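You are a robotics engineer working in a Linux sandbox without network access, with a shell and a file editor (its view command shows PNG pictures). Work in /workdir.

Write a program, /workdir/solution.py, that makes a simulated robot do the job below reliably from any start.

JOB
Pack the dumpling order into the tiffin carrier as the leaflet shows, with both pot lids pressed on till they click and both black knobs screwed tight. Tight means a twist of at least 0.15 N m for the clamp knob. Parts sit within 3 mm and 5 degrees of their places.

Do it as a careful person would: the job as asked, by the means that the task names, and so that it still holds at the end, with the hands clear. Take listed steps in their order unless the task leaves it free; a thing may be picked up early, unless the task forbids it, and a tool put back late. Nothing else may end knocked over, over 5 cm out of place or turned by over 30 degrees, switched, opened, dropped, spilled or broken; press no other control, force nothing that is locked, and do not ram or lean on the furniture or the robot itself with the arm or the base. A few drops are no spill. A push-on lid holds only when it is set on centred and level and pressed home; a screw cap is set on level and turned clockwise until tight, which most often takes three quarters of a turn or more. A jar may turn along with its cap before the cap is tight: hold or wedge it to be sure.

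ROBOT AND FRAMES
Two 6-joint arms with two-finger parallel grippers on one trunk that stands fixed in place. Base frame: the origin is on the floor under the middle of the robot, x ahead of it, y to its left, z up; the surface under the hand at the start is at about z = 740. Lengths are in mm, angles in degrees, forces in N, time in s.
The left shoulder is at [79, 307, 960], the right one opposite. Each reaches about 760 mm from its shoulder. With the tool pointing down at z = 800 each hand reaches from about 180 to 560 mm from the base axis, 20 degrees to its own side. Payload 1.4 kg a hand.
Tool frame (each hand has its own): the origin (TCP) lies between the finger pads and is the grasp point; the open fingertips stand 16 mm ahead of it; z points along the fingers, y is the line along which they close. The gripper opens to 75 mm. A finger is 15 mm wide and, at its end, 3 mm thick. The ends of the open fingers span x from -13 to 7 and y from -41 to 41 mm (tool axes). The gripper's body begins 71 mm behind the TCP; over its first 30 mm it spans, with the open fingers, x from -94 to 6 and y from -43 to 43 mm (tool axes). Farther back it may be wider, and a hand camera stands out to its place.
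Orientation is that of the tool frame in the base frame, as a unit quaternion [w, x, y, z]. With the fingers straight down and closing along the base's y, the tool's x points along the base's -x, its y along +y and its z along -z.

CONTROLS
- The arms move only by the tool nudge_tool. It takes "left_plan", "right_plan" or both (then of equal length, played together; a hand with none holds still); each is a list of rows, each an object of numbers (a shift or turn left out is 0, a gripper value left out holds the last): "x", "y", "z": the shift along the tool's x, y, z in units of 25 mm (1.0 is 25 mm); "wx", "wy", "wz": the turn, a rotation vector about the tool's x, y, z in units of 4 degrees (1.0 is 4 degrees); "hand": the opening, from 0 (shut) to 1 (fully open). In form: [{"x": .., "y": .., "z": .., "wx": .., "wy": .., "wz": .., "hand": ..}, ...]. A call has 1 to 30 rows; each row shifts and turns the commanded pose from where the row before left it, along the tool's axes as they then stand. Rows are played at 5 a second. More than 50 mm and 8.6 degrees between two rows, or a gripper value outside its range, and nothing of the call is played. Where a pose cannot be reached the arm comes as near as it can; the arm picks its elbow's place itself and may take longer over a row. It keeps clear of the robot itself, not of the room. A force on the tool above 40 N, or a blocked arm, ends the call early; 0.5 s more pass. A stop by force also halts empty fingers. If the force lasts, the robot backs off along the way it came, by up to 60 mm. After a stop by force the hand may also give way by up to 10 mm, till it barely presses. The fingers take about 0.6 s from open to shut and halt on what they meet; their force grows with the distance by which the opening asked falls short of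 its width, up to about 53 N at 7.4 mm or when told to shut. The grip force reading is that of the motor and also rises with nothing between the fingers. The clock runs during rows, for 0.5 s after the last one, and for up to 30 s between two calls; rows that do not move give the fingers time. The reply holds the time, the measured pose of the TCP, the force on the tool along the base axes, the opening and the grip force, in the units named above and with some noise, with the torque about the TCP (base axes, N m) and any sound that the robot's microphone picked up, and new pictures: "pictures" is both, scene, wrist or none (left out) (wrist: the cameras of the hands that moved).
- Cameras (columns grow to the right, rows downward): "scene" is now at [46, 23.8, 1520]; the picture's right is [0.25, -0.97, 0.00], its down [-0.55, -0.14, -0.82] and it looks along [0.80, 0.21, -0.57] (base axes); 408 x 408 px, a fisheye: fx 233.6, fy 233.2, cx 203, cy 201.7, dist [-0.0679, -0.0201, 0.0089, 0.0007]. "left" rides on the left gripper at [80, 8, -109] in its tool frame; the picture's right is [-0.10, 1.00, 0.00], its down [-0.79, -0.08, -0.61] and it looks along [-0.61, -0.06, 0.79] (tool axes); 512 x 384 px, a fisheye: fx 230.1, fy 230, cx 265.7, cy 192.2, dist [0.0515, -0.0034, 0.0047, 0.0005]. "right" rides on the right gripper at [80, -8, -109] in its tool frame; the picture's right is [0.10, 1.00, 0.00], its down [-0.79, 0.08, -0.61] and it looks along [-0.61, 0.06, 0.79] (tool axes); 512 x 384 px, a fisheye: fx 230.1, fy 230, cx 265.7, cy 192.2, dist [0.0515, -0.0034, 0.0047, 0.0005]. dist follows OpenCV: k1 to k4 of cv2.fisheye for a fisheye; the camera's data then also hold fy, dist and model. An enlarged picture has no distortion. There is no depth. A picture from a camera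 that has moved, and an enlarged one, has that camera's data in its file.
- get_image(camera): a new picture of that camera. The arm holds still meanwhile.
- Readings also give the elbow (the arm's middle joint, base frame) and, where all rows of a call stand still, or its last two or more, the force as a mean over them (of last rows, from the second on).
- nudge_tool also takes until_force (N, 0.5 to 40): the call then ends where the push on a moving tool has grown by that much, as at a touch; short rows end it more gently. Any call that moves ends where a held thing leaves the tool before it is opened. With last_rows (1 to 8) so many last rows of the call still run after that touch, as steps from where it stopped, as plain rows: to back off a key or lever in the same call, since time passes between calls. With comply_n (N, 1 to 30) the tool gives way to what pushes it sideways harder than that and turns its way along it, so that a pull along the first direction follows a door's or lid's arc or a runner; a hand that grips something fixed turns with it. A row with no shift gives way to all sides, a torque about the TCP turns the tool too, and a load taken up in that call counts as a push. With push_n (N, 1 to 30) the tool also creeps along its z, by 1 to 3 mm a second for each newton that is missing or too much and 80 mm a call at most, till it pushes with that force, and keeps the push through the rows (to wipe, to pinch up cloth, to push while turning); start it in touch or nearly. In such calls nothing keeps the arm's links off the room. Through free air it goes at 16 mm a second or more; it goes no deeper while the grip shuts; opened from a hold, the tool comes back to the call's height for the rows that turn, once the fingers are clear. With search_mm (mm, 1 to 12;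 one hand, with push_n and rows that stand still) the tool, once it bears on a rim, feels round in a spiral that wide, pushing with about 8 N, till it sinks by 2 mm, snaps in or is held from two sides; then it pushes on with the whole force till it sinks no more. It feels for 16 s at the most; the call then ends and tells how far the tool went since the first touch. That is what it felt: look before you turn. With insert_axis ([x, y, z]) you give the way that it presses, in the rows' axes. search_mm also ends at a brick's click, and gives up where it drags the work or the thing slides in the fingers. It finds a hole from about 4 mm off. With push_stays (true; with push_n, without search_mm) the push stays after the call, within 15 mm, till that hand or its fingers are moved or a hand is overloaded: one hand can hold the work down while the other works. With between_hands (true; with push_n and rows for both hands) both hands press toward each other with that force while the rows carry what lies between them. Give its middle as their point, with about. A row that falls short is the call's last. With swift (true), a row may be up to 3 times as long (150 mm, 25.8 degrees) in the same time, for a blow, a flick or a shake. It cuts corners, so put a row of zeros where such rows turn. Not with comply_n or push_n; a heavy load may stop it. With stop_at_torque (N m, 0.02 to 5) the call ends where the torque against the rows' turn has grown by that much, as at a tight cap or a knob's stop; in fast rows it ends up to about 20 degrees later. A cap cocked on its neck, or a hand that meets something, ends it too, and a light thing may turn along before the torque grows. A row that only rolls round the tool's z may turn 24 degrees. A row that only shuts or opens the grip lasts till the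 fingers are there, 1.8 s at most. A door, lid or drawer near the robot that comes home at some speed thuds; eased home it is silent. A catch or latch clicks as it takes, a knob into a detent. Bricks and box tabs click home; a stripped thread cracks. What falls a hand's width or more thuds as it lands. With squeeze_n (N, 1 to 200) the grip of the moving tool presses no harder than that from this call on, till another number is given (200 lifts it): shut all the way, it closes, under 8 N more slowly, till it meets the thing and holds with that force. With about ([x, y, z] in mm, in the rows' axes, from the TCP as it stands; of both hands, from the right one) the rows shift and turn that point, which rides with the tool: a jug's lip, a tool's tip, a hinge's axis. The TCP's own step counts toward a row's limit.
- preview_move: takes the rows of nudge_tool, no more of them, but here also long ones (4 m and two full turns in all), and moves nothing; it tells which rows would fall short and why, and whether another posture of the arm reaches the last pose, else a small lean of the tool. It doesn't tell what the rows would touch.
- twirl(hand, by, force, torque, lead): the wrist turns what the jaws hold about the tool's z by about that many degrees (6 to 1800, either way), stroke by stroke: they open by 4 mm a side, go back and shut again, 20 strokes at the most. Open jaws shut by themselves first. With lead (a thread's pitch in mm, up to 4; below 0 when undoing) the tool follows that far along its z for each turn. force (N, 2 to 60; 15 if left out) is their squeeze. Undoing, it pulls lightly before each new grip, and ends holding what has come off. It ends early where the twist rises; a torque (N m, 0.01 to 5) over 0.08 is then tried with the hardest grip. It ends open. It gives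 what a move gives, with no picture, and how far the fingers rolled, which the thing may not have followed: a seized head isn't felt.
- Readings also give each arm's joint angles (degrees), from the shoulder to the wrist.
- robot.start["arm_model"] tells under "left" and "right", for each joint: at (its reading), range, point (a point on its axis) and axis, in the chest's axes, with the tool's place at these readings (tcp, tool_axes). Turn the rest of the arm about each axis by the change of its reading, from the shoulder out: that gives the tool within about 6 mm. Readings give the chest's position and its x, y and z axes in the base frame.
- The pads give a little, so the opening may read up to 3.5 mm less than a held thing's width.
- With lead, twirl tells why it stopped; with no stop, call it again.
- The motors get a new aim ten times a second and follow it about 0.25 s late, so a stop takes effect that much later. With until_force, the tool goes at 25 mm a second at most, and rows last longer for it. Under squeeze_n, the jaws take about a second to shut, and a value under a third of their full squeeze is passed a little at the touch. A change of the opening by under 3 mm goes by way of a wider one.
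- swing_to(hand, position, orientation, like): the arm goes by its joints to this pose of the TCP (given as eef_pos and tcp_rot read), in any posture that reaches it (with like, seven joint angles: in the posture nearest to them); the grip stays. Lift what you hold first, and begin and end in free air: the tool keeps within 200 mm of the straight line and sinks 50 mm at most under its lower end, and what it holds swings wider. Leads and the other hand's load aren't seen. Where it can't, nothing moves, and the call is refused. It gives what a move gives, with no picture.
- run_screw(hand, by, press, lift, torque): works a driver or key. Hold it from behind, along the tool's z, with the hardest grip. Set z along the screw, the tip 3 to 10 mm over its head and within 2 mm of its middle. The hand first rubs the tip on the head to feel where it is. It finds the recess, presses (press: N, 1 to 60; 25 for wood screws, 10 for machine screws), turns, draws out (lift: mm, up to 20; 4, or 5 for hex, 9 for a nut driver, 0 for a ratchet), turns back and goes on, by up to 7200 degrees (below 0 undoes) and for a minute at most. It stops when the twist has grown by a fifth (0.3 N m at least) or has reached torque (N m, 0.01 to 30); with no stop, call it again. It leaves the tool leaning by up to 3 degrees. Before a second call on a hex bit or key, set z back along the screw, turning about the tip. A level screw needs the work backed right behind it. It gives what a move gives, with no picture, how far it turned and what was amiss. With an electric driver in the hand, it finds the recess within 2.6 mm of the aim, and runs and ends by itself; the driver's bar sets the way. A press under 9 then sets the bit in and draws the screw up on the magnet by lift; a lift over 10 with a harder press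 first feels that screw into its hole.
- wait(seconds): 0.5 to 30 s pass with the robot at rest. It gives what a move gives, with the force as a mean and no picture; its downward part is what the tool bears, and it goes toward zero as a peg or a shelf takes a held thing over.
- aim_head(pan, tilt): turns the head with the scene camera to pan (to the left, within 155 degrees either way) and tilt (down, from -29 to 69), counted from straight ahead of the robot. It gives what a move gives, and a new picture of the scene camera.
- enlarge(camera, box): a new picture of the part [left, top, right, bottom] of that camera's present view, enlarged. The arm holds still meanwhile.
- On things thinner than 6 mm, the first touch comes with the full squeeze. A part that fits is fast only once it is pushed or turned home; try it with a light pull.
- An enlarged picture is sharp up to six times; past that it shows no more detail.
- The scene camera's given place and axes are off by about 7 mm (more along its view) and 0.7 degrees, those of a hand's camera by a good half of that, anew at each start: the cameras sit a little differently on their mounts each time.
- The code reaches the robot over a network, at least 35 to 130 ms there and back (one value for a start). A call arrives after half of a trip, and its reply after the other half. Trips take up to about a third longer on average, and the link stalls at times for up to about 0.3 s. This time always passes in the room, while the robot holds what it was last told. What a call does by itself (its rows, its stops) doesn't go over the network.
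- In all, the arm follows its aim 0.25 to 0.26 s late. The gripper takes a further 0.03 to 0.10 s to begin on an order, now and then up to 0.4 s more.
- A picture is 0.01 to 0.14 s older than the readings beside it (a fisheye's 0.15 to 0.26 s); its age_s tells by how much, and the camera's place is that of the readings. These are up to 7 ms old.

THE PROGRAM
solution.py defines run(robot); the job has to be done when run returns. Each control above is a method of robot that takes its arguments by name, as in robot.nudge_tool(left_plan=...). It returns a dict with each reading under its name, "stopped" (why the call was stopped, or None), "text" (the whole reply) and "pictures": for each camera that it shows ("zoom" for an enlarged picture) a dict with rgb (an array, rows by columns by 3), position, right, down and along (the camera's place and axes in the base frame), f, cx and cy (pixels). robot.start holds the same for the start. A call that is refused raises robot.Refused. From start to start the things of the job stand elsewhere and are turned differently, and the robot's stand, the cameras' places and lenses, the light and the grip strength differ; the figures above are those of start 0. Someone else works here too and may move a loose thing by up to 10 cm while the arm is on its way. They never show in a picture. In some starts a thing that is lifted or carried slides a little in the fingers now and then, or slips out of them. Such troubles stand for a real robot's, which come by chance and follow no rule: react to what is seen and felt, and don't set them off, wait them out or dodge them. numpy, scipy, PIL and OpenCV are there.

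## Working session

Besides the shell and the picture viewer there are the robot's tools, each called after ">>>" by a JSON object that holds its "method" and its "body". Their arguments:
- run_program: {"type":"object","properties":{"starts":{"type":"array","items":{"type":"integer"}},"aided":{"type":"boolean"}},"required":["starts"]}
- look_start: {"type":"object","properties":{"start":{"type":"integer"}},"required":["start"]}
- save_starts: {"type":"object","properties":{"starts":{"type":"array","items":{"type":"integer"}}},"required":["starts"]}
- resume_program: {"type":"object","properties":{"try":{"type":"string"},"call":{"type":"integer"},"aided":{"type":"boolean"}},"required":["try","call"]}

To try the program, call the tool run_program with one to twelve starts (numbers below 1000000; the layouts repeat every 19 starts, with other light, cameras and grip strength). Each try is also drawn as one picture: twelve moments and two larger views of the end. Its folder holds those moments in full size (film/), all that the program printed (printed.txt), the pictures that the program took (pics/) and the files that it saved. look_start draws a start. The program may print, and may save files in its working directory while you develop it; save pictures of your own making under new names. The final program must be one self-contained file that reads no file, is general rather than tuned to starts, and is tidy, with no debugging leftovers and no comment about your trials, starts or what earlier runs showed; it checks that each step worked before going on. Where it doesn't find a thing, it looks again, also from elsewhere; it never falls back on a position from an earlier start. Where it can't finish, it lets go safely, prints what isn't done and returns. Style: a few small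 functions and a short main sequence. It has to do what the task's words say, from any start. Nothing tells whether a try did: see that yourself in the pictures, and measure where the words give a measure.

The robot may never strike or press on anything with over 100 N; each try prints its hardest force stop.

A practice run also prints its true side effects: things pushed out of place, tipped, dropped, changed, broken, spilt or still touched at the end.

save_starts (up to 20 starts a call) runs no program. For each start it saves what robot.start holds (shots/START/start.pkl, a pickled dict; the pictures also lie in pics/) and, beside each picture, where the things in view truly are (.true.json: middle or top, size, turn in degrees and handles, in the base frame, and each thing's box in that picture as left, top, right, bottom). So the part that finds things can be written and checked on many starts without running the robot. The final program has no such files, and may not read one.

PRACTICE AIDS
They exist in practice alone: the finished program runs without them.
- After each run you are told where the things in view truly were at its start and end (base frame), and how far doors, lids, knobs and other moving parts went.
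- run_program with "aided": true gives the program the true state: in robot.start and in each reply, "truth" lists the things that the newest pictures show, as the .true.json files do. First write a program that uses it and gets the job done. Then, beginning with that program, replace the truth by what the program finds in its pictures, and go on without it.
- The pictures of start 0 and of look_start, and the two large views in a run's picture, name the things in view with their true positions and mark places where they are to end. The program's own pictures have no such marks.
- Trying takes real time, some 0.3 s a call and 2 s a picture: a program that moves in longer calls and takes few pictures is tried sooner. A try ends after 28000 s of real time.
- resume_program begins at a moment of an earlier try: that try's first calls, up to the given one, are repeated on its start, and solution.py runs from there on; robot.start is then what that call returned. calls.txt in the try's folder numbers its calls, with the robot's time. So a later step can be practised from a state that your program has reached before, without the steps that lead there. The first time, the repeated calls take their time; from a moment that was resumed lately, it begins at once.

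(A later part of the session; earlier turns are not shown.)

```bash
cd /workdir; cat src/f_world.py; cat src/g_plan.py
```

```text
# ---------------------------------------------------------------- what is where

PARKED = np.array([0, -25, 85, 45, 0, 0.0])     # joint angles: raised, and out of the scene camera's sight
SCENE_PLAY = np.array([1.5, 1.5, 1.5, .15, .15, .15])
STACK = ("frame", "blue tin", "yellow tin", "red tin", "cover")


def slide(thing, across=.25, down=1.5):
    """The freedom (see fit) of a held thing. How far away a small one is can't be seen, so one way must be known."""
    most = max(across, down)
    if thing.kind == "handle":      # its round bar can roll between the fingers
        return np.array([most, .5, most, 2, .7 * most, .5])
    return np.array([most, .5, most, .3, most, .5] if thing.shape.big else [across, .35, down, .3, .7 * most, .5])


class World:
    """The things of the job as last seen, and the ways to look at them."""

    def __init__(self, robot):
        self.robot, self.things, self.bounds, self.busy = robot, [], None, None
        self.first = None                       # the first top view, kept till every part in it is known
        self.packed = {}                        # the thing that each finished step has put in place
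        self.turns = collections.Counter()      # how far each knob has been screwed
        self.snug = set()                       # the knobs that have begun to resist
        self.upright = set()                    # the parcels that are known to lie the right way up
        self.arms = [Arm(robot, side) for side in SIDES]
        picture = robot.aim_head(pan=0, tilt=55)["pictures"]["scene"]
        self.head = Thing("camera", camera_pose(picture))
        self.whole = View(picture, self.head)

    def of_kind(self, kind):
        return [thing for thing in self.things if thing.kind.endswith(kind)]

    def loose(self, kind):
        return [thing for thing in self.of_kind(kind) if thing not in self.packed.values()]

    def hiders(self):
        return self.things + [part for arm in self.arms for part in arm.parts]

    def missing(self):
        return {kind: KIT[kind][0] - len(self.of_kind(kind)) for kind in KIT if len(self.of_kind(kind)) < KIT[kind][0]}

    def stack(self):
        """The frame and the tins and cover on it, from the bottom up."""
        return sorted((thing for thing in self.things if thing.kind in STACK
                       and (thing.kind == "frame" or thing.parent in self.things)), key=lambda thing: thing.at[2])

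    def forget(self, thing):
        self.things = [other for other in self.things if not other.rides_on(thing)]

    def survey(self):
        """Checks the known things and seeks the others with the scene camera; the arms must be parked."""
        places = [(x, y, TABLE + 10) for x in (430, 690) for y in (20, -210, -440, 250, 480)]
        views = [enlarged(self.robot, "scene", self.whole, np.array(p), 320) for p in places]
        top, known = TopView(views, self.bounds), {thing: level(2, 1) for thing in self.things if not thing.parent}
        self.review(top, fit(views, self.things, self.hiders(), {self.head: SCENE_PLAY, **known}, 5))
        self.seek(top)
        if not self.bounds:
            for _ in range(2):
                fit(views, self.things, self.things,
                    {self.head: np.array([1, 1, 9, .7, .7, .1]), **{thing: level(20, 3) for thing in self.things}}, 3)
                top = TopView(views)
                self.seek(top)
            self.bounds, self.first, self.upright = top.bounds, top, set(self.of_kind("parcel"))
            self.chart()

    def chart(self):
        """Maps the wall and whatever on the table is not a known part."""
        if self.first:
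            heights = self.first.strangers(self.things)
            self.ground = ndimage.maximum_filter(heights, 25)
            self.leeway = CELL * ndimage.distance_transform_edt(heights == TABLE) - 6
        if not self.missing():
            self.first = None

    def review(self, top, shares):
        """Forgets the loose things that are no longer where they were, and follows the carrier if it was moved."""
        stack = self.stack()
        for thing, (share, seen) in shares.items():
            if thing not in [*self.packed.values(), *stack[:len(stack) > 1]] and share < .4 and seen > 8:
                self.forget(thing)
        if len(stack) > 1 and shares[stack[-1]][0] < .35:
            others = [thing for thing in self.things if not thing.rides_on(stack[0])]
            for found in top.find(stack[-1].kind, 1, others, stack[-1].at[2]):
                turn = yaw_of(stack[0].T) + wrap(yaw_of(found.T) - yaw_of(stack[0].T), 180)
                stack[0].T = flat(*found.at[:2], TABLE, turn)

    def seek(self, top):
        """Seeks what is missing on the bare table, then in tins and on the carrier."""
        for kind, count in self.missing().items():
            self.things += top.find(kind, count, self.things)
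        if self.bounds:
            self.things += top.find("tipped parcel", self.missing().get("parcel", 0), self.things)
        for foot in [TABLE] + [thing.at[2] for thing in self.stack()[1:]][-1:] if self.bounds else ():
            for kind, count in self.missing().items():
                z = foot + (LID_SEAT if kind == "lid" and foot > TABLE + 2 * TIN_HEIGHT else TIN_FLOOR)
                self.things += top.find(kind, count, self.things, z, among=True)
        self.chart()

    def look(self, arm, free={}, close=(), reach=6.0):
        """Corrects the poses of the hand, of what it holds and of the free things. Returns how well each is seen.

        close: points and sizes for enlarged views, with which the scene camera looks too.
        """
        views = [arm.snap()] + [arm.snap(*spot) for spot in close]
        free = {arm.hand: arm.uncertainty(), **({arm.pads: slide(arm.held)} if arm.held else {}), **free}
        if arm.held and arm.held.shape.big:
            self.find_in_hand(arm, views[0])
        if close:
            views += [enlarged(self.robot, "scene", self.whole, np.mean([p for p, _ in close], 0), 280)]
            free[self.head] = SCENE_PLAY
        shown = [thing for thing in self.things if views[0].shows(apply(thing.T, thing.shape.corners[::5])).any()]
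        loose = {thing: level(1, .5 * bool(thing.shape.period)) for thing in shown if not thing.parent}
        fit(views, shown, self.hiders(), free, reach)
        shares = fit(views, shown, self.hiders(), {**loose, **free}, 2)
        arm.learn(arm.q, arm.hand.T)
        for thing in loose:
            if shares[thing][0] < .2 and shares[thing][1] > 25 and norm(thing.at - arm.camera.at) < 320:
                self.follow_up(thing, views[0])
        return collections.defaultdict(lambda: (0, 0), shares)

    def find_in_hand(self, arm, view):
        """Seeks a held thing that isn't seen well at its place farther across and along the fingers."""
        start, best, mark = arm.pads.local, arm.pads.local, None
        for x, z in ((0, 0), (7, 0), (-7, 0), (14, 0), (-14, 0), (0, 7)):
            arm.pads.local = start @ pose((x, 0, z))
            share, seen = fit([view], [arm.held], self.hiders(), {arm.pads: slide(arm.held, 2, 2)}, 4)[arm.held]
            if mark is None:
                mark = share + .1
                if share > .65 or seen < 8:
                    break
            elif share > mark and seen > 8:
                best, mark = arm.pads.local, share
        arm.pads.local = best

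    def follow_up(self, thing, view):
        """Seeks a thing that isn't seen at its place round about it, in this view and with the scene camera."""
        others = [other for other in self.hiders() if other is not thing]
        for view in (view, enlarged(self.robot, "scene", self.whole, thing.at, 380)):
            for found in TopView([view], self.bounds).find(thing.kind, 1, others):
                if norm(found.at - thing.at) < 130:
                    thing.T = found.T
                    return

    def find_fingertips(self, arm):
        """Corrects where the camera sits on the hand."""
        tips = Thing("fingertips", arm.hand.T)
        tips.shape = fingertips_shape(arm.width)
        views = [arm.snap(), arm.snap(arm.hand.at, 120)]
        return [fit(views, [tips], [], {arm.camera: np.array([4, 4, 4, 0, 0, 0])}, reach) for reach in (9, 3)][-1][tips]

    def find_bearings(self, arm):
        """Turns the hand's pose till the coloured things fall where its camera sees them."""
        view, start = arm.snap(), arm.hand.T
        hsv = cv2.cvtColor(view.rgb, cv2.COLOR_RGB2HSV)
        turns = np.array(list(itertools.product(range(-8, 9, 2), range(-12, 13, 2), range(-6, 7, 2))))
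        backs = np.array([start @ inv(shifted(start, 0, turn)) for turn in turns])
        scores = -.002 * (turns ** 2).sum(1)
        for thing in self.things:
            _, look, length, width, heights = KIT[thing.kind]
            if look in ("red", "blue", "yellow", "leaf", "green"):
                seen = cv2.GaussianBlur(np.float32(has_hue(hsv, look)), (0, 0), 2)
                for rim, weight in ((-8, 1), (24, -.5)):
                    points = apply(thing.T, outline(length + rim, width + rim, 8, np.mean(heights), steps=3))
                    points = points @ backs[:, :3, :3].transpose(0, 2, 1) + backs[:, None, :3, 3]
                    u, v = np.moveaxis(np.clip(view.pixels(points), 0, view.size - 1).astype(int), -1, 0)
                    scores += weight * (seen[v, u] * view.shows(points)).mean(1)
        arm.hand.T = shifted(start, 0, turns[scores.argmax()])
        for reach in (16, 6):
            shares = fit([view], self.things, self.hiders(), {arm.hand: np.array([8, 8, 8, 3, 3, 3])}, reach)
        arm.learn(arm.q, arm.hand.T)
        return agreement(shares)


# ---------------------------------------------------------------- grasps, and ways to carry things

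# pick: the tool on the thing as it lies; hold: the same once the closing fingers have drawn it in line.
Grasp = collections.namedtuple("Grasp", "pick hold opening cost")
Way = collections.namedtuple("Way", "arm grasp goal cost")
NEAR, WIDE = 2.0, 10.0      # clearance where the hand has looked, and on its way
KNOB_OPENING, STEP = 40.0, 4    # how wide the fingers go round a knob, and the finest turn they give it
# For things gripped from above: their width, and how high the fingertips stay above their foot.
TOP_GRIPS = {"parcel": (28, 7.5), "pot": (38, 9), "dish": (35, 9), "lid": (45, 2), "knob": (26, 3.5), "cover": (23, 4.5),
             "tipped parcel": (70, 12), "upturned parcel": (70, 7)}


def attitude(yaw=0, pitch=0, lean=0):
    """Tool axes: pitched about the line along which the fingers close, and that line leaning."""
    return rot(0, 0, yaw) @ rot(lean, 0, 0) @ rot(0, -pitch, 0) @ DOWN


def from_above(kind, x, R):
    width, floor = TOP_GRIPS[kind]
    tips = box((-7, 7), (-width / 2 - 3, width / 2 + 3), [5]) @ R.T
    return backed(pose((x, 0, floor - tips[:, 2].min()), R), 11)


def tin_grasps():
    """One long wall between the fingers; a leaning hand reaches farther, and tips the empty tin up as it shuts."""
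    for side, flip, x, pitch, lean in itertools.product(
            (0, 180), (0, 180), (0, -20, 20, -32, 32, -55, 55), (0, -10, 10, -20, 20, -32, 32, 45), (0, 10, 20, 30, 38, 44)):
        rim, depth = flat(0, 0, 0, side) @ pose((x, -41, TIN_HEIGHT)), min(25, 28 * np.cos(np.radians(lean)))
        hold, slant = backed(pose(R=attitude(flip, pitch)), 16 - depth), depth * np.tan(np.radians(lean))
        yield Grasp(rim @ pose(R=rot(lean, 0, 0)) @ pose((0, -slant / 2, 0)) @ hold, rim @ hold, max(18, slant + 10),
                    abs(x) / 40 + abs(pitch) / 25 + (lean / 25) ** 2)


def handle_grasps():
    """Across the bar; near its end and with the very fingertips to reach farthest."""
    for yaw, (x, ahead), pitch, lean in itertools.product(
            (0, 180), ((0, 4), (-15, 4), (15, 4), (-24, 7), (24, 7)), (0, -15, 15, -30, 30), range(-72, 73, 8)):
        hold = backed(pose((x, 0, BAR), attitude(yaw, pitch, lean)), ahead)
        yield Grasp(hold, hold, 28, abs(x) / 20 + (ahead - 4) / 3 + abs(pitch) / 25 + (lean / 45) ** 2)


def long_grasps(kind, offsets):
    """Across a parcel or the cover's ridge; fingers that come askew turn it as they shut."""
    manners = [(askew, 0, 11) for askew in (0, -20, 20, -35, 35, -45, 45)] + [(0, lean, 5) for lean in (0, -7, 7)]
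    for yaw, x, pitch, (askew, lean, spare) in itertools.product(
            (0, 180), offsets, (0, -10, 10, -20, 20, -30, 30, 38, 45), manners):
        hold, a = from_above(kind, x, attitude(yaw, pitch)), np.radians(abs(askew))
        pick = flat(x, 0, 0, askew) @ flat(-x, 0, 0) @ from_above(kind, x, attitude(yaw, pitch, lean))
        yield Grasp(pick, hold, (TOP_GRIPS[kind][0] + 18 * np.sin(a)) / np.cos(a) + spare,
                    abs(x) / (112 if kind == "cover" else 14) + (pitch / 25) ** 2 + max(pitch, 0) / 50
                    + abs(askew) / 15 + abs(lean) / 4 + (11 - spare) / 4)


def end_grasps(kind):
    """Over both ends of a parcel, which can then be rolled."""
    for yaw, pitch in itertools.product((90, 270), range(-40, 49, 8)):
        hold = backed(pose((0, 0, TOP_GRIPS[kind][1] + 3), attitude(yaw, pitch)), 13)
        yield Grasp(hold, hold, 75, 0)


def round_grasps(kind):
    for yaw, pitch in itertools.product(range(0, 360, 15), (0, -10, 10, -20, 20, 30, 38, 44, 49)):
        hold = from_above(kind, 0, attitude(yaw, pitch))
        yield Grasp(hold, hold, TOP_GRIPS[kind][0] + 12, abs(pitch) / 15)


@functools.lru_cache(None)
def grasps(kind):
    """All grasps of a kind of thing, as one Grasp of arrays."""
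    family = (tin_grasps() if "tin" in kind else handle_grasps() if kind == "handle"
              else long_grasps(kind, (0, -14, 14)) if kind == "parcel" else end_grasps(kind) if "parcel" in kind
              else long_grasps(kind, (0, -25, 25, -55, 55)) if kind == "cover" else round_grasps(kind))
    return Grasp(*map(np.array, zip(*family)))


def clearance(world, arm, q, width, ignore, load=None):
    """For each set of joint angles, how far the arm and its load (points in the tool frame) keep from everything."""
    forearm, wrist, tool = arm.model(q)
    hand = np.vstack([hand_shape(round(width)).cloud(7), CAMERA_SHAPE.cloud(9)])
    parts = [(forearm, FOREARM_SHAPE.cloud(20), 12), (wrist, WRIST_SHAPE.cloud(20), 12),
             (tool, hand, .04 * norm(hand, axis=1) - .7)] + [(tool, load, 0)] * (load is not None)
    points = np.concatenate([apply(T, cloud) for T, cloud, _ in parts], 1)
    cells, z = cells_of(points), points[..., 2] + NEAR - 1
    gaps = np.maximum(z - world.ground[cells], np.minimum(z - TABLE, world.leeway[cells]))
    low = points[..., 2] < TABLE + ROD_TOP + 35
    some, least = points[low], gaps[low]
    for thing in world.things:
        corners = apply(thing.T, thing.shape.corners)
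        near = ((some > corners.min(0) - 30) & (some < corners.max(0) + 30)).all(1)
        if thing is not ignore and near.any():
            least[near] = np.minimum(least[near], thing.distance(some[near]))
    gaps[low] = least
    return (gaps - np.concatenate([np.broadcast_to(play, len(cloud)) for _, cloud, play in parts])).min(1)


def way_out(world, arm, T, width, ignore, load=None, least=-2.0):
    """How far the hand must draw back from T (straight up, with a load) to be in the open; None if it can't."""
    steps = np.arange(0, 200, 8.0)
    poses = backed(T, steps) if load is None else shifted(T, np.outer(steps, UP))
    q = arm.joints(poses)
    blocked = (arm.room(poses) < min(least, 0)) | (clearance(world, arm, q, width, ignore) < least)
    count = np.argmax(np.r_[blocked, True])
    if count > 4:
        gaps = clearance(world, arm, q[4:count], width, None if load is None else ignore, load)
        free = gaps > (WIDE + 1 if count < 20 else np.clip(gaps[-1] - 1, NEAR + 2, WIDE + 1))     # as beside the wall
        return steps[4 + free.argmax()] if free.any() else None


def load_of(thing, hold):
    return apply(inv(hold), thing.shape.cloud(9))


def strain(arm, T):
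    """A cost for poses near the end of the arm's reach."""
    room = np.minimum(arm.room(T), arm.room(shifted(T, 32 * UP)))
    return np.where(room > 1, (np.maximum(16 - room, 0) / 9) ** 2, np.inf)


def likeness(poses, T):
    """1 for poses that are the same as T, falling to 0 for those that are some cm or 30 degrees from it."""
    return np.exp(-(((poses - T)[..., :3, :] * (2, 2, 2, 1 / 40)) ** 2).sum((-1, -2)))


def find_way(world, thing, goals, upright=False, tries=250):
    """The easiest arm, grasp and goal (of poses, each with a cost) for carrying the thing in one go."""
    family, start = grasps(thing.kind), thing.T
    poses, extra = map(np.array, zip(*goals))
    tools = poses @ family.hold[:, None]
    exact = poses[0, 2, 3] > TABLE + 1 and not thing.shape.big      # a steep hand can't see well how it holds these
    usable = tilt_of(family.hold) > 180 - (1 if upright else 90 if not exact else 22 if thing.kind == "parcel" else 31)
    if thing.parent:
        usable &= abs(family.pick - family.hold).max((1, 2)) < 1e-6
    costs = np.full((len(world.arms), *tools.shape[:2]), np.inf)
    for table, arm in zip(costs, world.arms):
        first = family.cost + strain(arm, start @ family.pick) + .3 * (arm is not world.busy)
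        rows = np.isfinite(first) & usable
        table[rows] = first[rows, None] + extra + strain(arm, tools[rows])
    order, picks = costs.copy(), set()      # what is like something that didn't fit is tried later
    for _ in range(tries):
        a, g, k = np.unravel_index(order.argmin(), order.shape)
        if np.isinf(order[a, g, k]):
            return None
        arm, grasp = world.arms[a], Grasp(*(column[g] for column in family))
        if (a, g) not in picks and not can_stop(world, arm, thing, start, grasp.pick, grasp):
            order[a] += .3 * likeness(family.pick, grasp.pick)[:, None]
            order[a, g] = np.inf
        elif can_stop(world, arm, thing, poses[k], grasp.hold, grasp._replace(opening=release_width(thing))):
            return Way(arm, grasp, k, costs[a, g, k])
        else:
            like = likeness(tools, tools[g, k])
            order[a] += .3 * like / (1.001 - like) + .05 * (norm(poses[:, :3, 3] - poses[k, :3, 3], axis=1) < 1)
            order[a, g, k] = np.inf
            picks.add((a, g))


def release_width(thing):
    return TOP_GRIPS[thing.kind][0] + 5 if thing.kind in TOP_GRIPS else 24 if thing.kind == "handle" else 12


def can_stop(world, arm, thing, T, tool, grasp):
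    """Whether the hand gets to and from the thing at T, both empty and with it."""
    with thing.supposed(T):
        return all(way_out(world, arm, T @ tool, grasp.opening, thing, load, NEAR)
                   for load in (None, load_of(thing, grasp.hold)))


def free_spots(world, thing, reserved=()):
    """Places on the table with room round them for the thing, those near it and within easy reach first."""
    others = [other for other in world.things if other is not thing]
    room = np.where(world.ground > TABLE, 0, distance_from(others + list(reserved)))
    room[:int((world.bounds[0] + 10 - CORNER[0]) / CELL)] = 0
    yaws = range(0, 180, 15 if thing.shape.big else 45) if thing.shape.period else [0]
    spots = np.array([flat(0, 0, TABLE, yaw) for yaw in yaws])
    spots = shifted(spots[:, None], box(np.arange(world.bounds[0] + 25, 720, 12), np.arange(-480, 520, 12), [0])).reshape(-1, 4, 4)
    space = room[cells_of(apply(spots, thing.shape.cloud(12)))].min(1)
    x, y = spots[:, :2, 3].T
    costs = (norm(spots[:, :2, 3] - thing.at[:2], axis=1) / 150 + np.maximum(np.hypot(x - 60, abs(y) - 300) - 470, 0) / 20
             + np.maximum(32 - space, 0) / 8 + np.maximum(world.bounds[0] + 50 - x, 0) / 20)
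    costs[space < 16] = np.inf
    while np.isfinite(costs.min()):
        best = spots[costs.argmin()]
        yield best
        costs[(norm(spots[:, :2, 3] - best[:2, 3], axis=1) < 30) & (spots[:, :2, 0] @ best[:2, 0] > .9)] = np.inf


def alike(thing, T):
    """The poses in which the thing looks as it does at T."""
    return [T @ flat(0, 0, 0, yaw) for yaw in range(0, 360, thing.shape.period or 15)]


def rake_strokes(thing):
    """Tool poses with the shut fingers hooked over the thing's far side, each with the way to pull and a cost.

    A short hook comes down on the far edge; a full one clears it.
    """
    cloud = thing.shape.cloud(4) @ thing.T[:3, :3].T
    for heading, aside in itertools.product(range(-50, 51, 10), range(-60, 61, 15)):
        axes = rot(0, 0, heading)
        ahead, across, up = (cloud @ axes).T
        askew = abs(wrap(heading - yaw_of(thing.T), 90)) * bool(thing.shape.period)
        for tilt, roll, short in itertools.product((40, 46, 52, 57), (-90, 90), (0, .8)):
            if ((abs(across - aside) < 3) & (up > 8)).any():
                beyond = ahead + (1 - short) * (up - 2) * np.tan(np.radians(tilt + 8))
                tip = thing.at + axes @ (beyond[(abs(across - aside) < 9) & (up > 8)].max() + 4, aside, 4.5)
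                yield (backed(pose(tip, attitude(heading, tilt) @ rot(0, 0, roll)), 16), -axes[:, 0],
                       3 * abs(aside) / thing.shape.size + askew / 20 + tilt / 20 + short)


def find_rake(world, thing):
    """The arm, its pose and its stroke for raking the thing nearer; None if there is none."""
    room = distance_from([other for other in world.things if other is not thing])
    cloud, options = apply(thing.T, thing.shape.cloud(12)), []
    for (tool, way, cost), length in itertools.product(rake_strokes(thing), (130, 100, 70)):
        swept = cloud + np.arange(20, length + 15, 10)[:, None, None] * way
        if room[cells_of(swept)].min() > 10:
            options.append((tool, length * way, cost - length / 40))
    if options:
        tools, strokes, costs = map(np.array, zip(*options))
        costs = np.array([costs + strain(arm, tools) + strain(arm, shifted(tools, strokes)) for arm in world.arms])
        for a, k in zip(*np.unravel_index(costs.argsort(None)[:min(200, np.isfinite(costs).sum())], costs.shape)):
            arm, path = world.arms[a], shifted(tools[k], np.linspace(0, strokes[k], 8))
            if clearance(world, arm, arm.joints(path), 0, thing).min() > NEAR:
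                return arm, tools[k], strokes[k]


def find_stroke(world, knob):
    """The arm and its poses on the knob, a STEP apart, for the longest easy clockwise stroke."""
    options = []
    for arm, pitch in itertools.product(world.arms, (0, 8, 15)):
        holds = shifted(np.array([from_above("knob", 0, attitude(-yaw, pitch)) for yaw in range(0, 520, STEP)]), 2.5 * UP)
        free = clearance(world, arm, arm.joints(knob.T @ holds), KNOB_OPENING, knob) > NEAR
        costs = np.where(free, strain(arm, knob.T @ holds), np.inf) + pitch / 15
        options += [(costs[k:k + count].max() + 120 / count, arm, holds[k:k + count])
                    for k in range(0, 360 // STEP, 2) for count in (39, 31, 23, 15)]
    for cost, arm, holds in sorted(options, key=lambda option: option[0]):
        if np.isfinite(cost) and way_out(world, arm, knob.T @ holds[0], KNOB_OPENING, knob):
            return arm, holds
    raise Setback("no hand gets at the knob")


def kept_level(arm, q):
    """Joint angles much like these, along which the hand tilts no more than from the first to the last."""
    T = arm.model(q)[2]
    ups = np.einsum("nij,nj->ni", T[:, :3, :3], unit(np.linspace(T[0, 2, :3], T[-1, 2, :3], len(q))))
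    return within_limits(arm.joints(shifted(T, 0, np.degrees(np.cross(ups, UP)))), 1.5)


def route(world, arm, end, width):
    """Joint angles that take the arm and its load from where it is to end, round everything."""
    held, start = arm.held, arm.target
    in_hand = inv(arm.hand.T) @ held.T if held else None
    load = load_of(held, inv(in_hand)) if held else None
    ends = np.array([start, end])
    margin = min(WIDE, clearance(world, arm, ends, width, held, load).min() - 2)

    def vias(q):
        T = arm.model(q)[2]
        inward = unit(np.r_[np.array([60, 300 * SIDES[arm.side]]) - T[:2, 3], 0])
        shifts = [up * UP + pull * inward for up in (20, 0, 50, 90, 130, 170, 230) for pull in (0, 50, 110, 180)]
        return within_limits(arm.joints(shifted(T, np.array(shifts))))

    def leg(i, j, step):
        q = sweep(stops[i], stops[j], step)
        return kept_level(arm, np.vstack([stops[i], q]))[1:] if held else q

    @functools.lru_cache(None)
    def room(i, j):
        q = leg(i, j, 1.2)
        if held:
            path, usual = arm.model(q)[2] @ in_hand, arm.model(ends)[2] @ in_hand
            if (tilt_of(path).max() > tilt_of(usual).max() + (15 if held.kind in ("pot", "dish") else 35)
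                    or path[:, 0, 3].min() < min(world.bounds[0] + 10, usual[:, 0, 3].min() - 15)):
                return -np.inf
        return clearance(world, arm, q, width, held, load).min() - 6 * (min(i, j) > 1)

    stops = np.vstack([ends, vias(start), vias(end)])
    places = np.c_[arm.model(stops)[2][:, :3, 3], stops]
    lengths, half = norm(places[:, None] - places, axis=-1), len(stops) // 2 + 1
    pairs = sorted(itertools.product(range(2, half), range(half, len(stops))),
                   key=lambda ij: lengths[0, ij[0]] + lengths[ij] + lengths[ij[1], 1])
    for least, (i, j) in itertools.product((margin, min(margin, 4)), pairs):
        if room(0, i) > least and room(j, 1) > least and room(i, j) > least:
            legs = [leg(a, b, 3 if held else 4.5) for a, b in ((0, i), (i, j), (j, 1))]
            return np.vstack([np.vstack([q, q[-1]]) for q in legs])
    raise Setback("no free path for the %s hand" % arm.side)


# ---------------------------------------------------------------- where the carrier is packed

def plate_gap(path, thing):
    """How near the frame's plate comes to the thing on its way through these poses."""
    points = apply(inv(np.array(path)), apply(thing.T, thing.shape.cloud(12)))
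    return norm(np.maximum(abs(points[..., :2]) - (75, 9.3), 0), axis=-1).min() - 31


def plan_station(world, frame):
    """A path for the frame to a place that both hands reach from above, and the things in its way."""
    options, start = [], frame.T
    yaw = yaw_of(start) + wrap(90 - yaw_of(start), 180)
    nearest = max(world.bounds[0] + 42, 370)
    for x, y, turn in itertools.product(np.arange(nearest, max(nearest, 430) + 1, 15), range(-30, 31, 15), (0, .5, .85)):
        end = flat(x, y, TABLE, yaw)
        via = flat(start[0, 3] + turn * (x - start[0, 3]), start[1, 3], TABLE, yaw) if turn else start
        path = between(start, via, 12, 2) + between(via, end, 12, 2)
        blockers = [thing for thing in world.things if thing is not frame and not thing.parent and (
            plate_gap(path, thing) < min(14, plate_gap([start], thing) - 3)
            or plate_gap([end], thing) < (14 if thing.shape.big else 36))]
        cost = sum(6 if thing.shape.big else 1 for thing in blockers) + abs(y) / 30 + max(x - 400, 0) / 40 + turn / 5
        options.append((cost, path, blockers))
    return min(options, key=lambda option: option[0])[1:]


def rod_grasp(world, arm, frame, path):
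    """How this hand holds the rod on its side all along the path, in the frame's axes."""
    poses, x = np.array([frame.T] + path[::3] + path[-1:]), ROD * SIDES[arm.side] * np.sign(frame.T[1, 0])
    options = []
    for heading, pitch in itertools.product(range(0, 61, 10), range(20, 76, 5)):
        hold = backed(pose((x, 0, 112), attitude(-np.sign(frame.T[1, 0]) * 90 - SIDES[arm.side] * heading, pitch)), 2)
        options.append((strain(arm, poses @ hold).max() + pitch / 40 + abs(heading - 25) / 40, hold))
    for cost, hold in sorted(options, key=lambda option: option[0]):
        if (np.isfinite(cost) and way_out(world, arm, frame.T @ hold, 30, frame, least=NEAR)
                and clearance(world, arm, arm.joints(poses @ hold), 30, frame).min() > WIDE):
            return hold
    raise Setback("the %s hand can't reach its rod" % arm.side)


def seats(thing, x, z):
    """The poses, relative to its holder, in which the thing may be set down at x and z, each with a cost."""
    if thing.kind != "parcel":
        return [(T, 0) for T in alike(thing, flat(x, 0, z))]
    return [(T @ pose(R=rot(roll, pitch, 0)), (abs(roll) + abs(pitch)) / 8)
            for T in alike(thing, flat(x, 0, z, 90)) for roll in (0, -6, 6) for pitch in (0, -5, 5)]
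```

>>> {"method": "run_program", "body": {"starts": [120,133,135,138], "aided": true}}

```text
start 120: the program ran to its end; ended at 145 s after 89 calls; force stops 0; side effects: none; picture: runs/043_start120/film.png
truly, at the start (base frame, mm): carrier frame middle [662.0, 17.0, 815.0], turned -70.0 degrees; parcel tin middle [736.0, 303.0, 758.0], turned -93.0 degrees; steamed leaf parcel middle [489.0, 445.0, 748.0], turned 115.0 degrees; steamed leaf parcel middle [516.0, 342.0, 748.0], turned 3.0 degrees; steamed leaf parcel middle [490.0, 265.0, 748.0], turned -11.0 degrees; parcel tin middle [618.0, -220.0, 758.0], turned -91.0 degrees; steamed leaf parcel middle [596.0, 426.0, 748.0], turned -158.0 degrees; steamed leaf parcel middle [487.0, 172.0, 748.0], turned 102.0 degrees; steamed leaf parcel middle [523.0, 77.0, 748.0], turned 10.0 degrees; sauce tin middle [619.0, 273.0, 758.0], turned -89.0 degrees; sauce pot middle [443.0, 7.0, 751.0], turned -138.0 degrees; sauce pot middle [525.0, -125.0, 751.0], turned 9.0 degrees; chilli dish middle [482.0, -266.0, 750.0], turned -5.0 degrees; tin cover middle [725.0, -236.0, 747.0], turned -90.0 degrees; carrying handle middle [763.0, 35.0, 762.0], turned -89.0 degrees; sauce pot lid middle [515.0, -420.0, 745.0], turned -92.0 degrees
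truly, at the end (base frame, mm): carrier frame middle [662.0, 17.0, 815.0], turned -70.0 degrees; parcel tin middle [736.0, 303.0, 758.0], turned -93.0 degrees; steamed leaf parcel middle [489.0, 445.0, 748.0], turned 115.0 degrees; steamed leaf parcel middle [516.0, 342.0, 748.0], turned 3.0 degrees; steamed leaf parcel middle [490.0, 265.0, 748.0], turned -11.0 degrees; parcel tin middle [618.0, -220.0, 758.0], turned -91.0 degrees; steamed leaf parcel middle [596.0, 426.0, 748.0], turned -158.0 degrees; steamed leaf parcel middle [489.0, 160.0, 748.0], turned -180.0 degrees; steamed leaf parcel middle [523.0, 77.0, 748.0], turned 10.0 degrees; sauce tin middle [619.0, 273.0, 758.0], turned -89.0 degrees; sauce pot middle [443.0, 7.0, 751.0], turned -138.0 degrees; sauce pot middle [525.0, -125.0, 751.0], turned 9.0 degrees; chilli dish middle [482.0, -266.0, 750.0], turned -5.0 degrees; tin cover middle [725.0, -236.0, 747.0], turned -90.0 degrees; carrying handle middle [763.0, 35.0, 762.0], turned -89.0 degrees; sauce pot lid middle [515.0, -420.0, 745.0], turned -92.0 degrees
! up [487.0, 172.0, 748.0] 102.0 0 [740.0, 757.0] [68.0, 28.0, 17.0] est [478.5 175.3 740.0 101.6]
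! width 60.8 1.6 roll [64.0 -0.0 -0.0] tilt 24
! side [489.0, 160.0, 748.0] -180.0 0 [740.0, 757.0] [68.0, 28.0, 17.0] est [478.5 181.0 740.0 180.0]
! sp.pick, grasp.opening)
    ~~~~~~~~~^^^^^^^^^^^^^^^^^^^^^^^^^^^^^^^^^^^^^^^^^^^^^^
  File "/workdir/src/h_moves.py", line 50, in reach_for
    see(world, arm, thing, doubt)
    ~~~^^^^^^^^^^^^^^^^^^^^^^^^^^
  File "/workdir/src/h_moves.py", line 42, in see
    expect(share > (.25 if thing.parent else .4) and seen > 8, "the %s is not where it was" % thing.kind)
    ~~~~~~^^^^^^^^^^^^^^^^^^^^^^^^^^^^^^^^^^^^^^^^^^^^^^^^^^^^^^^^^^^^^^^^^^^^^^^^^^^^^^^^^^^^^^^^^^^^^^^
  File "/workdir/src/e_arm.py", line 20, in expect
    raise Setback(trouble)
load.Setback: the tipped parcel is not where it was

start 133: the program ran to its end; ended at 144 s after 88 calls; force stops 0; side effects: none; picture: runs/043_start133/film.png
truly, at the start (base frame, mm): carrier frame middle [628.0, -37.0, 815.0], turned -92.0 degrees; parcel tin middle [786.0, 289.0, 758.0], turned 171.0 degrees; steamed leaf parcel middle [465.0, 326.0, 748.0], turned 20.0 degrees; steamed leaf parcel middle [472.0, 259.0, 748.0], turned -16.0 degrees; steamed leaf parcel middle [460.0, 114.0, 748.0], turned 62.0 degrees; parcel tin middle [580.0, -269.0, 758.0], turned -89.0 degrees; steamed leaf parcel middle [446.0, 406.0, 748.0], turned 81.0 degrees; steamed leaf parcel middle [726.0, 144.0, 748.0], turned 178.0 degrees; steamed leaf parcel middle [452.0, -69.0, 748.0], turned -87.0 degrees; sauce tin middle [573.0, 254.0, 758.0], turned -90.0 degrees; sauce pot middle [465.0, 23.0, 751.0], turned 1.0 degrees; sauce pot middle [469.0, -182.0, 751.0], turned 17.0 degrees; chilli dish middle [435.0, -447.0, 750.0], turned 111.0 degrees;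 tin cover middle [783.0, -331.0, 747.0], turned -166.0 degrees; carrying handle middle [714.0, -57.0, 762.0], turned -87.0 degrees; sauce pot lid middle [472.0, -307.0, 745.0], turned -81.0 degrees
truly, at the end (base frame, mm): carrier frame middle [628.0, -37.0, 815.0], turned -92.0 degrees; parcel tin middle [786.0, 289.0, 758.0], turned 171.0 degrees; steamed leaf parcel middle [465.0, 326.0, 748.0], turned 20.0 degrees; steamed leaf parcel middle [477.0, 233.0, 748.0], turned 45.0 degrees; steamed leaf parcel middle [460.0, 114.0, 748.0], turned 62.0 degrees; parcel tin middle [580.0, -269.0, 758.0], turned -89.0 degrees; steamed leaf parcel middle [446.0, 406.0, 748.0], turned 81.0 degrees; steamed leaf parcel middle [726.0, 144.0, 748.0], turned 178.0 degrees; steamed leaf parcel middle [452.0, -69.0, 748.0], turned -87.0 degrees; sauce tin middle [573.0, 254.0, 758.0], turned -90.0 degrees; sauce pot middle [465.0, 23.0, 751.0], turned 1.0 degrees; sauce pot middle [469.0, -182.0, 751.0], turned 17.0 degrees; chilli dish middle [435.0, -447.0, 750.0], turned 111.0 degrees; tin cover middle [783.0, -331.0, 747.0], turned -166.0 degrees; carrying handle middle [714.0, -57.0, 762.0], turned -87.0 degrees; sauce pot lid middle [472.0, -307.0, 745.0], turned -81.0 degrees
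! up [472.0, 259.0, 748.0] -16.0 0 [740.0, 757.0] [68.0, 28.0, 17.0] est [469.4 264.4 740.0 163.5]
! width 60.5 2.9 roll [72.0 -0.0 -0.0] tilt 24
! side [477.0, 233.0, 748.0] 45.0 0 [740.0, 757.0] [68.0, 28.0, 17.0] est [463.3 252.7 740.0 -135.0]
! sp.pick, grasp.opening)
    ~~~~~~~~~^^^^^^^^^^^^^^^^^^^^^^^^^^^^^^^^^^^^^^^^^^^^^^
  File "/workdir/src/h_moves.py", line 50, in reach_for
    see(world, arm, thing, doubt)
    ~~~^^^^^^^^^^^^^^^^^^^^^^^^^^
  File "/workdir/src/h_moves.py", line 42, in see
    expect(share > (.25 if thing.parent else .4) and seen > 8, "the %s is not where it was" % thing.kind)
    ~~~~~~^^^^^^^^^^^^^^^^^^^^^^^^^^^^^^^^^^^^^^^^^^^^^^^^^^^^^^^^^^^^^^^^^^^^^^^^^^^^^^^^^^^^^^^^^^^^^^^
  File "/workdir/src/e_arm.py", line 20, in expect
    raise Setback(trouble)
load.Setback: the tipped parcel is not where it was

start 135: the program ran to its end; ended at 118 s after 68 calls; force stops 0; side effects: tiffin parcel0 is still touched; picture: runs/043_start135/film.png
truly, at the start (base frame, mm): carrier frame middle [572.0, -27.0, 815.0], turned -96.0 degrees; parcel tin middle [700.0, 295.0, 758.0], turned -114.0 degrees; steamed leaf parcel middle [410.0, 220.0, 748.0], turned -165.0 degrees; steamed leaf parcel middle [369.0, 407.0, 748.0], turned 0.0 degrees; steamed leaf parcel middle [509.0, 414.0, 748.0], turned 2.0 degrees; parcel tin middle [504.0, -351.0, 758.0], turned -74.0 degrees; steamed leaf parcel middle [394.0, 163.0, 748.0], turned -1.0 degrees; steamed leaf parcel middle [395.0, 100.0, 748.0], turned -9.0 degrees; steamed leaf parcel middle [403.0, 29.0, 748.0], turned 13.0 degrees; sauce tin middle [532.0, 228.0, 758.0], turned -89.0 degrees; sauce pot middle [475.0, -55.0, 751.0], turned 51.0 degrees; sauce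 pot middle [413.0, -188.0, 751.0], turned -100.0 degrees; chilli dish middle [380.0, -459.0, 750.0], turned -76.0 degrees; tin cover middle [655.0, -284.0, 747.0], turned -84.0 degrees; carrying handle middle [683.0, -28.0, 762.0], turned -95.0 degrees; sauce pot lid middle [404.0, -46.0, 745.0], turned 112.0 degrees
truly, at the end (base frame, mm): carrier frame middle [572.0, -27.0, 815.0], turned -96.0 degrees; parcel tin middle [700.0, 295.0, 758.0], turned -114.0 degrees; steamed leaf parcel middle [414.0, 226.0, 783.0], turned -180.0 degrees; steamed leaf parcel middle [509.0, 414.0, 748.0], turned 2.0 degrees; parcel tin middle [504.0, -351.0, 758.0], turned -74.0 degrees; steamed leaf parcel middle [394.0, 163.0, 748.0], turned -1.0 degrees; steamed leaf parcel middle [395.0, 100.0, 748.0], turned -9.0 degrees; steamed leaf parcel middle [403.0, 29.0, 748.0], turned 13.0 degrees; sauce tin middle [532.0, 228.0, 758.0], turned -89.0 degrees; sauce pot middle [475.0, -55.0, 751.0], turned 51.0 degrees; sauce pot middle [413.0, -188.0, 751.0], turned -100.0 degrees; chilli dish middle [380.0, -459.0, 750.0], turned -76.0 degrees; tin cover middle [655.0, -284.0, 747.0], turned -84.0 degrees; carrying handle middle [683.0, -28.0, 762.0], turned -95.0 degrees; sauce pot lid middle [404.0, -46.0, 745.0], turned 112.0 degrees; sauce pot lid middle [383.0, -273.0, 745.0], turned 46.0 degrees
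! up [410.0, 220.0, 748.0] -165.0 0 [740.0, 757.0] [68.0, 28.0, 17.0] est [400.8 220.7 740.0 14.6]
! width 63.6 2.9 roll [-72.0 0.0 0.0] tilt 24
! p / 4)])
    ~~~~~~~~~~~^^^^^^^^^^^^^^^^^^^^^^^^^^^^^^^^^^^^^^^^^^^^^^^^^^^^^^^^^^^^^^^^^^^^^^^^^^^^^^
  File "/workdir/src/e_arm.py", line 161, in follow
    play({self: path}, opening)
    ~~~~^^^^^^^^^^^^^^^^^^^^^^^
  File "/workdir/src/e_arm.py", line 223, in play
    expect(stop and "torque" in reply["stopped"], reply["stopped"])
    ~~~~~~^^^^^^^^^^^^^^^^^^^^^^^^^^^^^^^^^^^^^^^^^^^^^^^^^^^^^^^^^
  File "/workdir/src/e_arm.py", line 20, in expect
    raise Setback(trouble)
load.Setback: stopped in row 5 (left hand): the held thing left the tool; the commanded pose is now the measured one

! width 60.9 0.6 roll [0.0 0.0 0.0] tilt 51
Setback after 0 steps: the upturned parcel has slipped out

start 138: the program ran to its end; ended at 115 s after 65 calls; force stops 0; side effects: none; picture: runs/043_start138/film.png
truly, at the start (base frame, mm): carrier frame middle [553.0, 30.0, 815.0], turned -90.0 degrees; parcel tin middle [649.0, 287.0, 758.0], turned -83.0 degrees; steamed leaf parcel middle [439.0, 490.0, 748.0], turned 88.0 degrees; steamed leaf parcel middle [365.0, 373.0, 748.0], turned -8.0 degrees; steamed leaf parcel middle [400.0, 275.0, 748.0], turned 20.0 degrees; parcel tin middle [493.0, -226.0, 758.0], turned -85.0 degrees; steamed leaf parcel middle [506.0, 181.0, 748.0], turned 12.0 degrees; steamed leaf parcel middle [409.0, 59.0, 748.0], turned 16.0 degrees; steamed leaf parcel middle [406.0, -31.0, 748.0], turned -119.0 degrees; sauce tin middle [517.0, 325.0, 758.0], turned 85.0 degrees; sauce pot middle [681.0, 5.0, 751.0], turned -151.0 degrees; sauce pot middle [383.0, -103.0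, 751.0], turned 91.0 degrees; chilli dish middle [482.0, -427.0, 750.0], turned -18.0 degrees; tin cover middle [634.0, -218.0, 747.0], turned -96.0 degrees; carrying handle middle [620.0, 47.0, 762.0], turned 88.0 degrees; sauce pot lid middle [401.0, -165.0, 745.0], turned 95.0 degrees
truly, at the end (base frame, mm): 
! up [400.0, 275.0, 748.0] 20.0 0 [740.0, 757.0] [68.0, 28.0, 17.0] est [392.9 274.6 740.0 20.4]
! width 63.6 2.8 roll [72.0 -0.0 -0.0] tilt 24
!  arm.width), opening)
    ~~~~~~~~~~^^^^^^^^^^^^^^^^^^^^^^^^^^^^^^^^^^^^^^^^^^^^^^^^^^^^^^^^^^^^^^^^^
  File "/workdir/src/e_arm.py", line 161, in follow
    play({self: path}, opening)
    ~~~~^^^^^^^^^^^^^^^^^^^^^^^
  File "/workdir/src/e_arm.py", line 223, in play
    expect(stop and "torque" in reply["stopped"], reply["stopped"])
    ~~~~~~^^^^^^^^^^^^^^^^^^^^^^^^^^^^^^^^^^^^^^^^^^^^^^^^^^^^^^^^^
  File "/workdir/src/e_arm.py", line 20, in expect
    raise Setback(trouble)
load.Setback: stopped in row 30 (left hand): the held thing left the tool; the commanded pose is now the measured one
```

```bash
cd /workdir; ls runs | tail -14; cat runs/*_start133/printed.txt | head -20; for d in runs/0[34]*_start133; do echo $d; wc -l $d/calls.txt; ls $d/pics | wc -l; done; cat dev/cl.py; cat dev/vs3.py
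```

```text
039_start135
039_start138
040_start120
040_start133
040_start135
040_start138
041_start120
041_start133
041_start135
041_start138
043_start120
043_start133
043_start135
043_start138
Setback after 0 steps: the parcel is not where it was
Setback after 6 steps: stopped in row 10 (left hand): the held thing left the tool; the commanded pose is now the measured one
Setback after 6 steps: the parcel is not where it was
Setback after 6 steps: the parcel is not where it was
Setback after 6 steps: the parcel is not where it was
Setback after 6 steps: the parcel is not where it was
Setback after 6 steps: the parcel is not where it was
Setback after 6 steps: the parcel is not where it was
Setback after 6 steps: the parcel is not where it was
Setback after 6 steps: the parcel is not where it was
Setback after 6 steps: the parcel is not where it was
Not done: placing the parcel (yellow tin)
Not done: placing the parcel (yellow tin)
Not done: placing the red tin (frame)
Not done: placing the dish (red tin)
Not done: placing the pot (red tin)
Not done: placing the pot (red tin)
Not done: placing the lid (red tin)
Not done: placing the lid (red tin)
Not done: placing the cover (frame)
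runs/039_start133
647 runs/039_start133/calls.txt
622
runs/040_start133
40 runs/040_start133/calls.txt
48
runs/041_start133
81 runs/041_start133/calls.txt
56
runs/043_start133
88 runs/043_start133/calls.txt
112
"""RUN from to: calls with picture numbers"""
from vs import *
run,a,b=sys.argv[1],int(sys.argv[2]),int(sys.argv[3])
C=[l.split() for l in open(f'/workdir/runs/{run}/calls.txt')]
P=[p for p in pics(run) if p[0]>0]; k=0; out=[]; tp=0; cur=0
for c in C:
    n,t,name=int(c[0]),float(c[1]),c[3]; s=''
    if name in('get_image','enlarge','aim_head'): cur=P[k][0]; s='#%d'%cur; k+=1
    if a<=cur<=b: out.append(f'{n}:{name[:3]}{s}' + (f'({t-tp:.1f})' if not s else ''))
    tp=t
print(k,len(P),' '.join(out))
"""RUN from to [filter: w wrist pictures, z wrist zooms, s scene zooms] [size]"""
from vs import *
run,a,b,flt=sys.argv[1],int(sys.argv[2]),int(sys.argv[3]),sys.argv[4]; s=int(sys.argv[5]) if len(sys.argv)>5 else 300
kind=lambda p:'w' if p[1]!='zoom' else 's' if p[2]['position'][2]>1400 else 'z'
P=[p for p in pics(run) if a<=p[0]<=b and kind(p) in flt]
t=[tile(p,(76,0,460,384) if kind(p)=='w' else None,s) for p in P]; c=1800//s; t+=[np.zeros((s,s,3),np.uint8)]*(-len(t)%c)
cv2.imwrite('/workdir/pics/a.png',np.vstack([np.hstack(t[i:i+c]) for i in range(0,len(t),c)])); print(len(P))
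```

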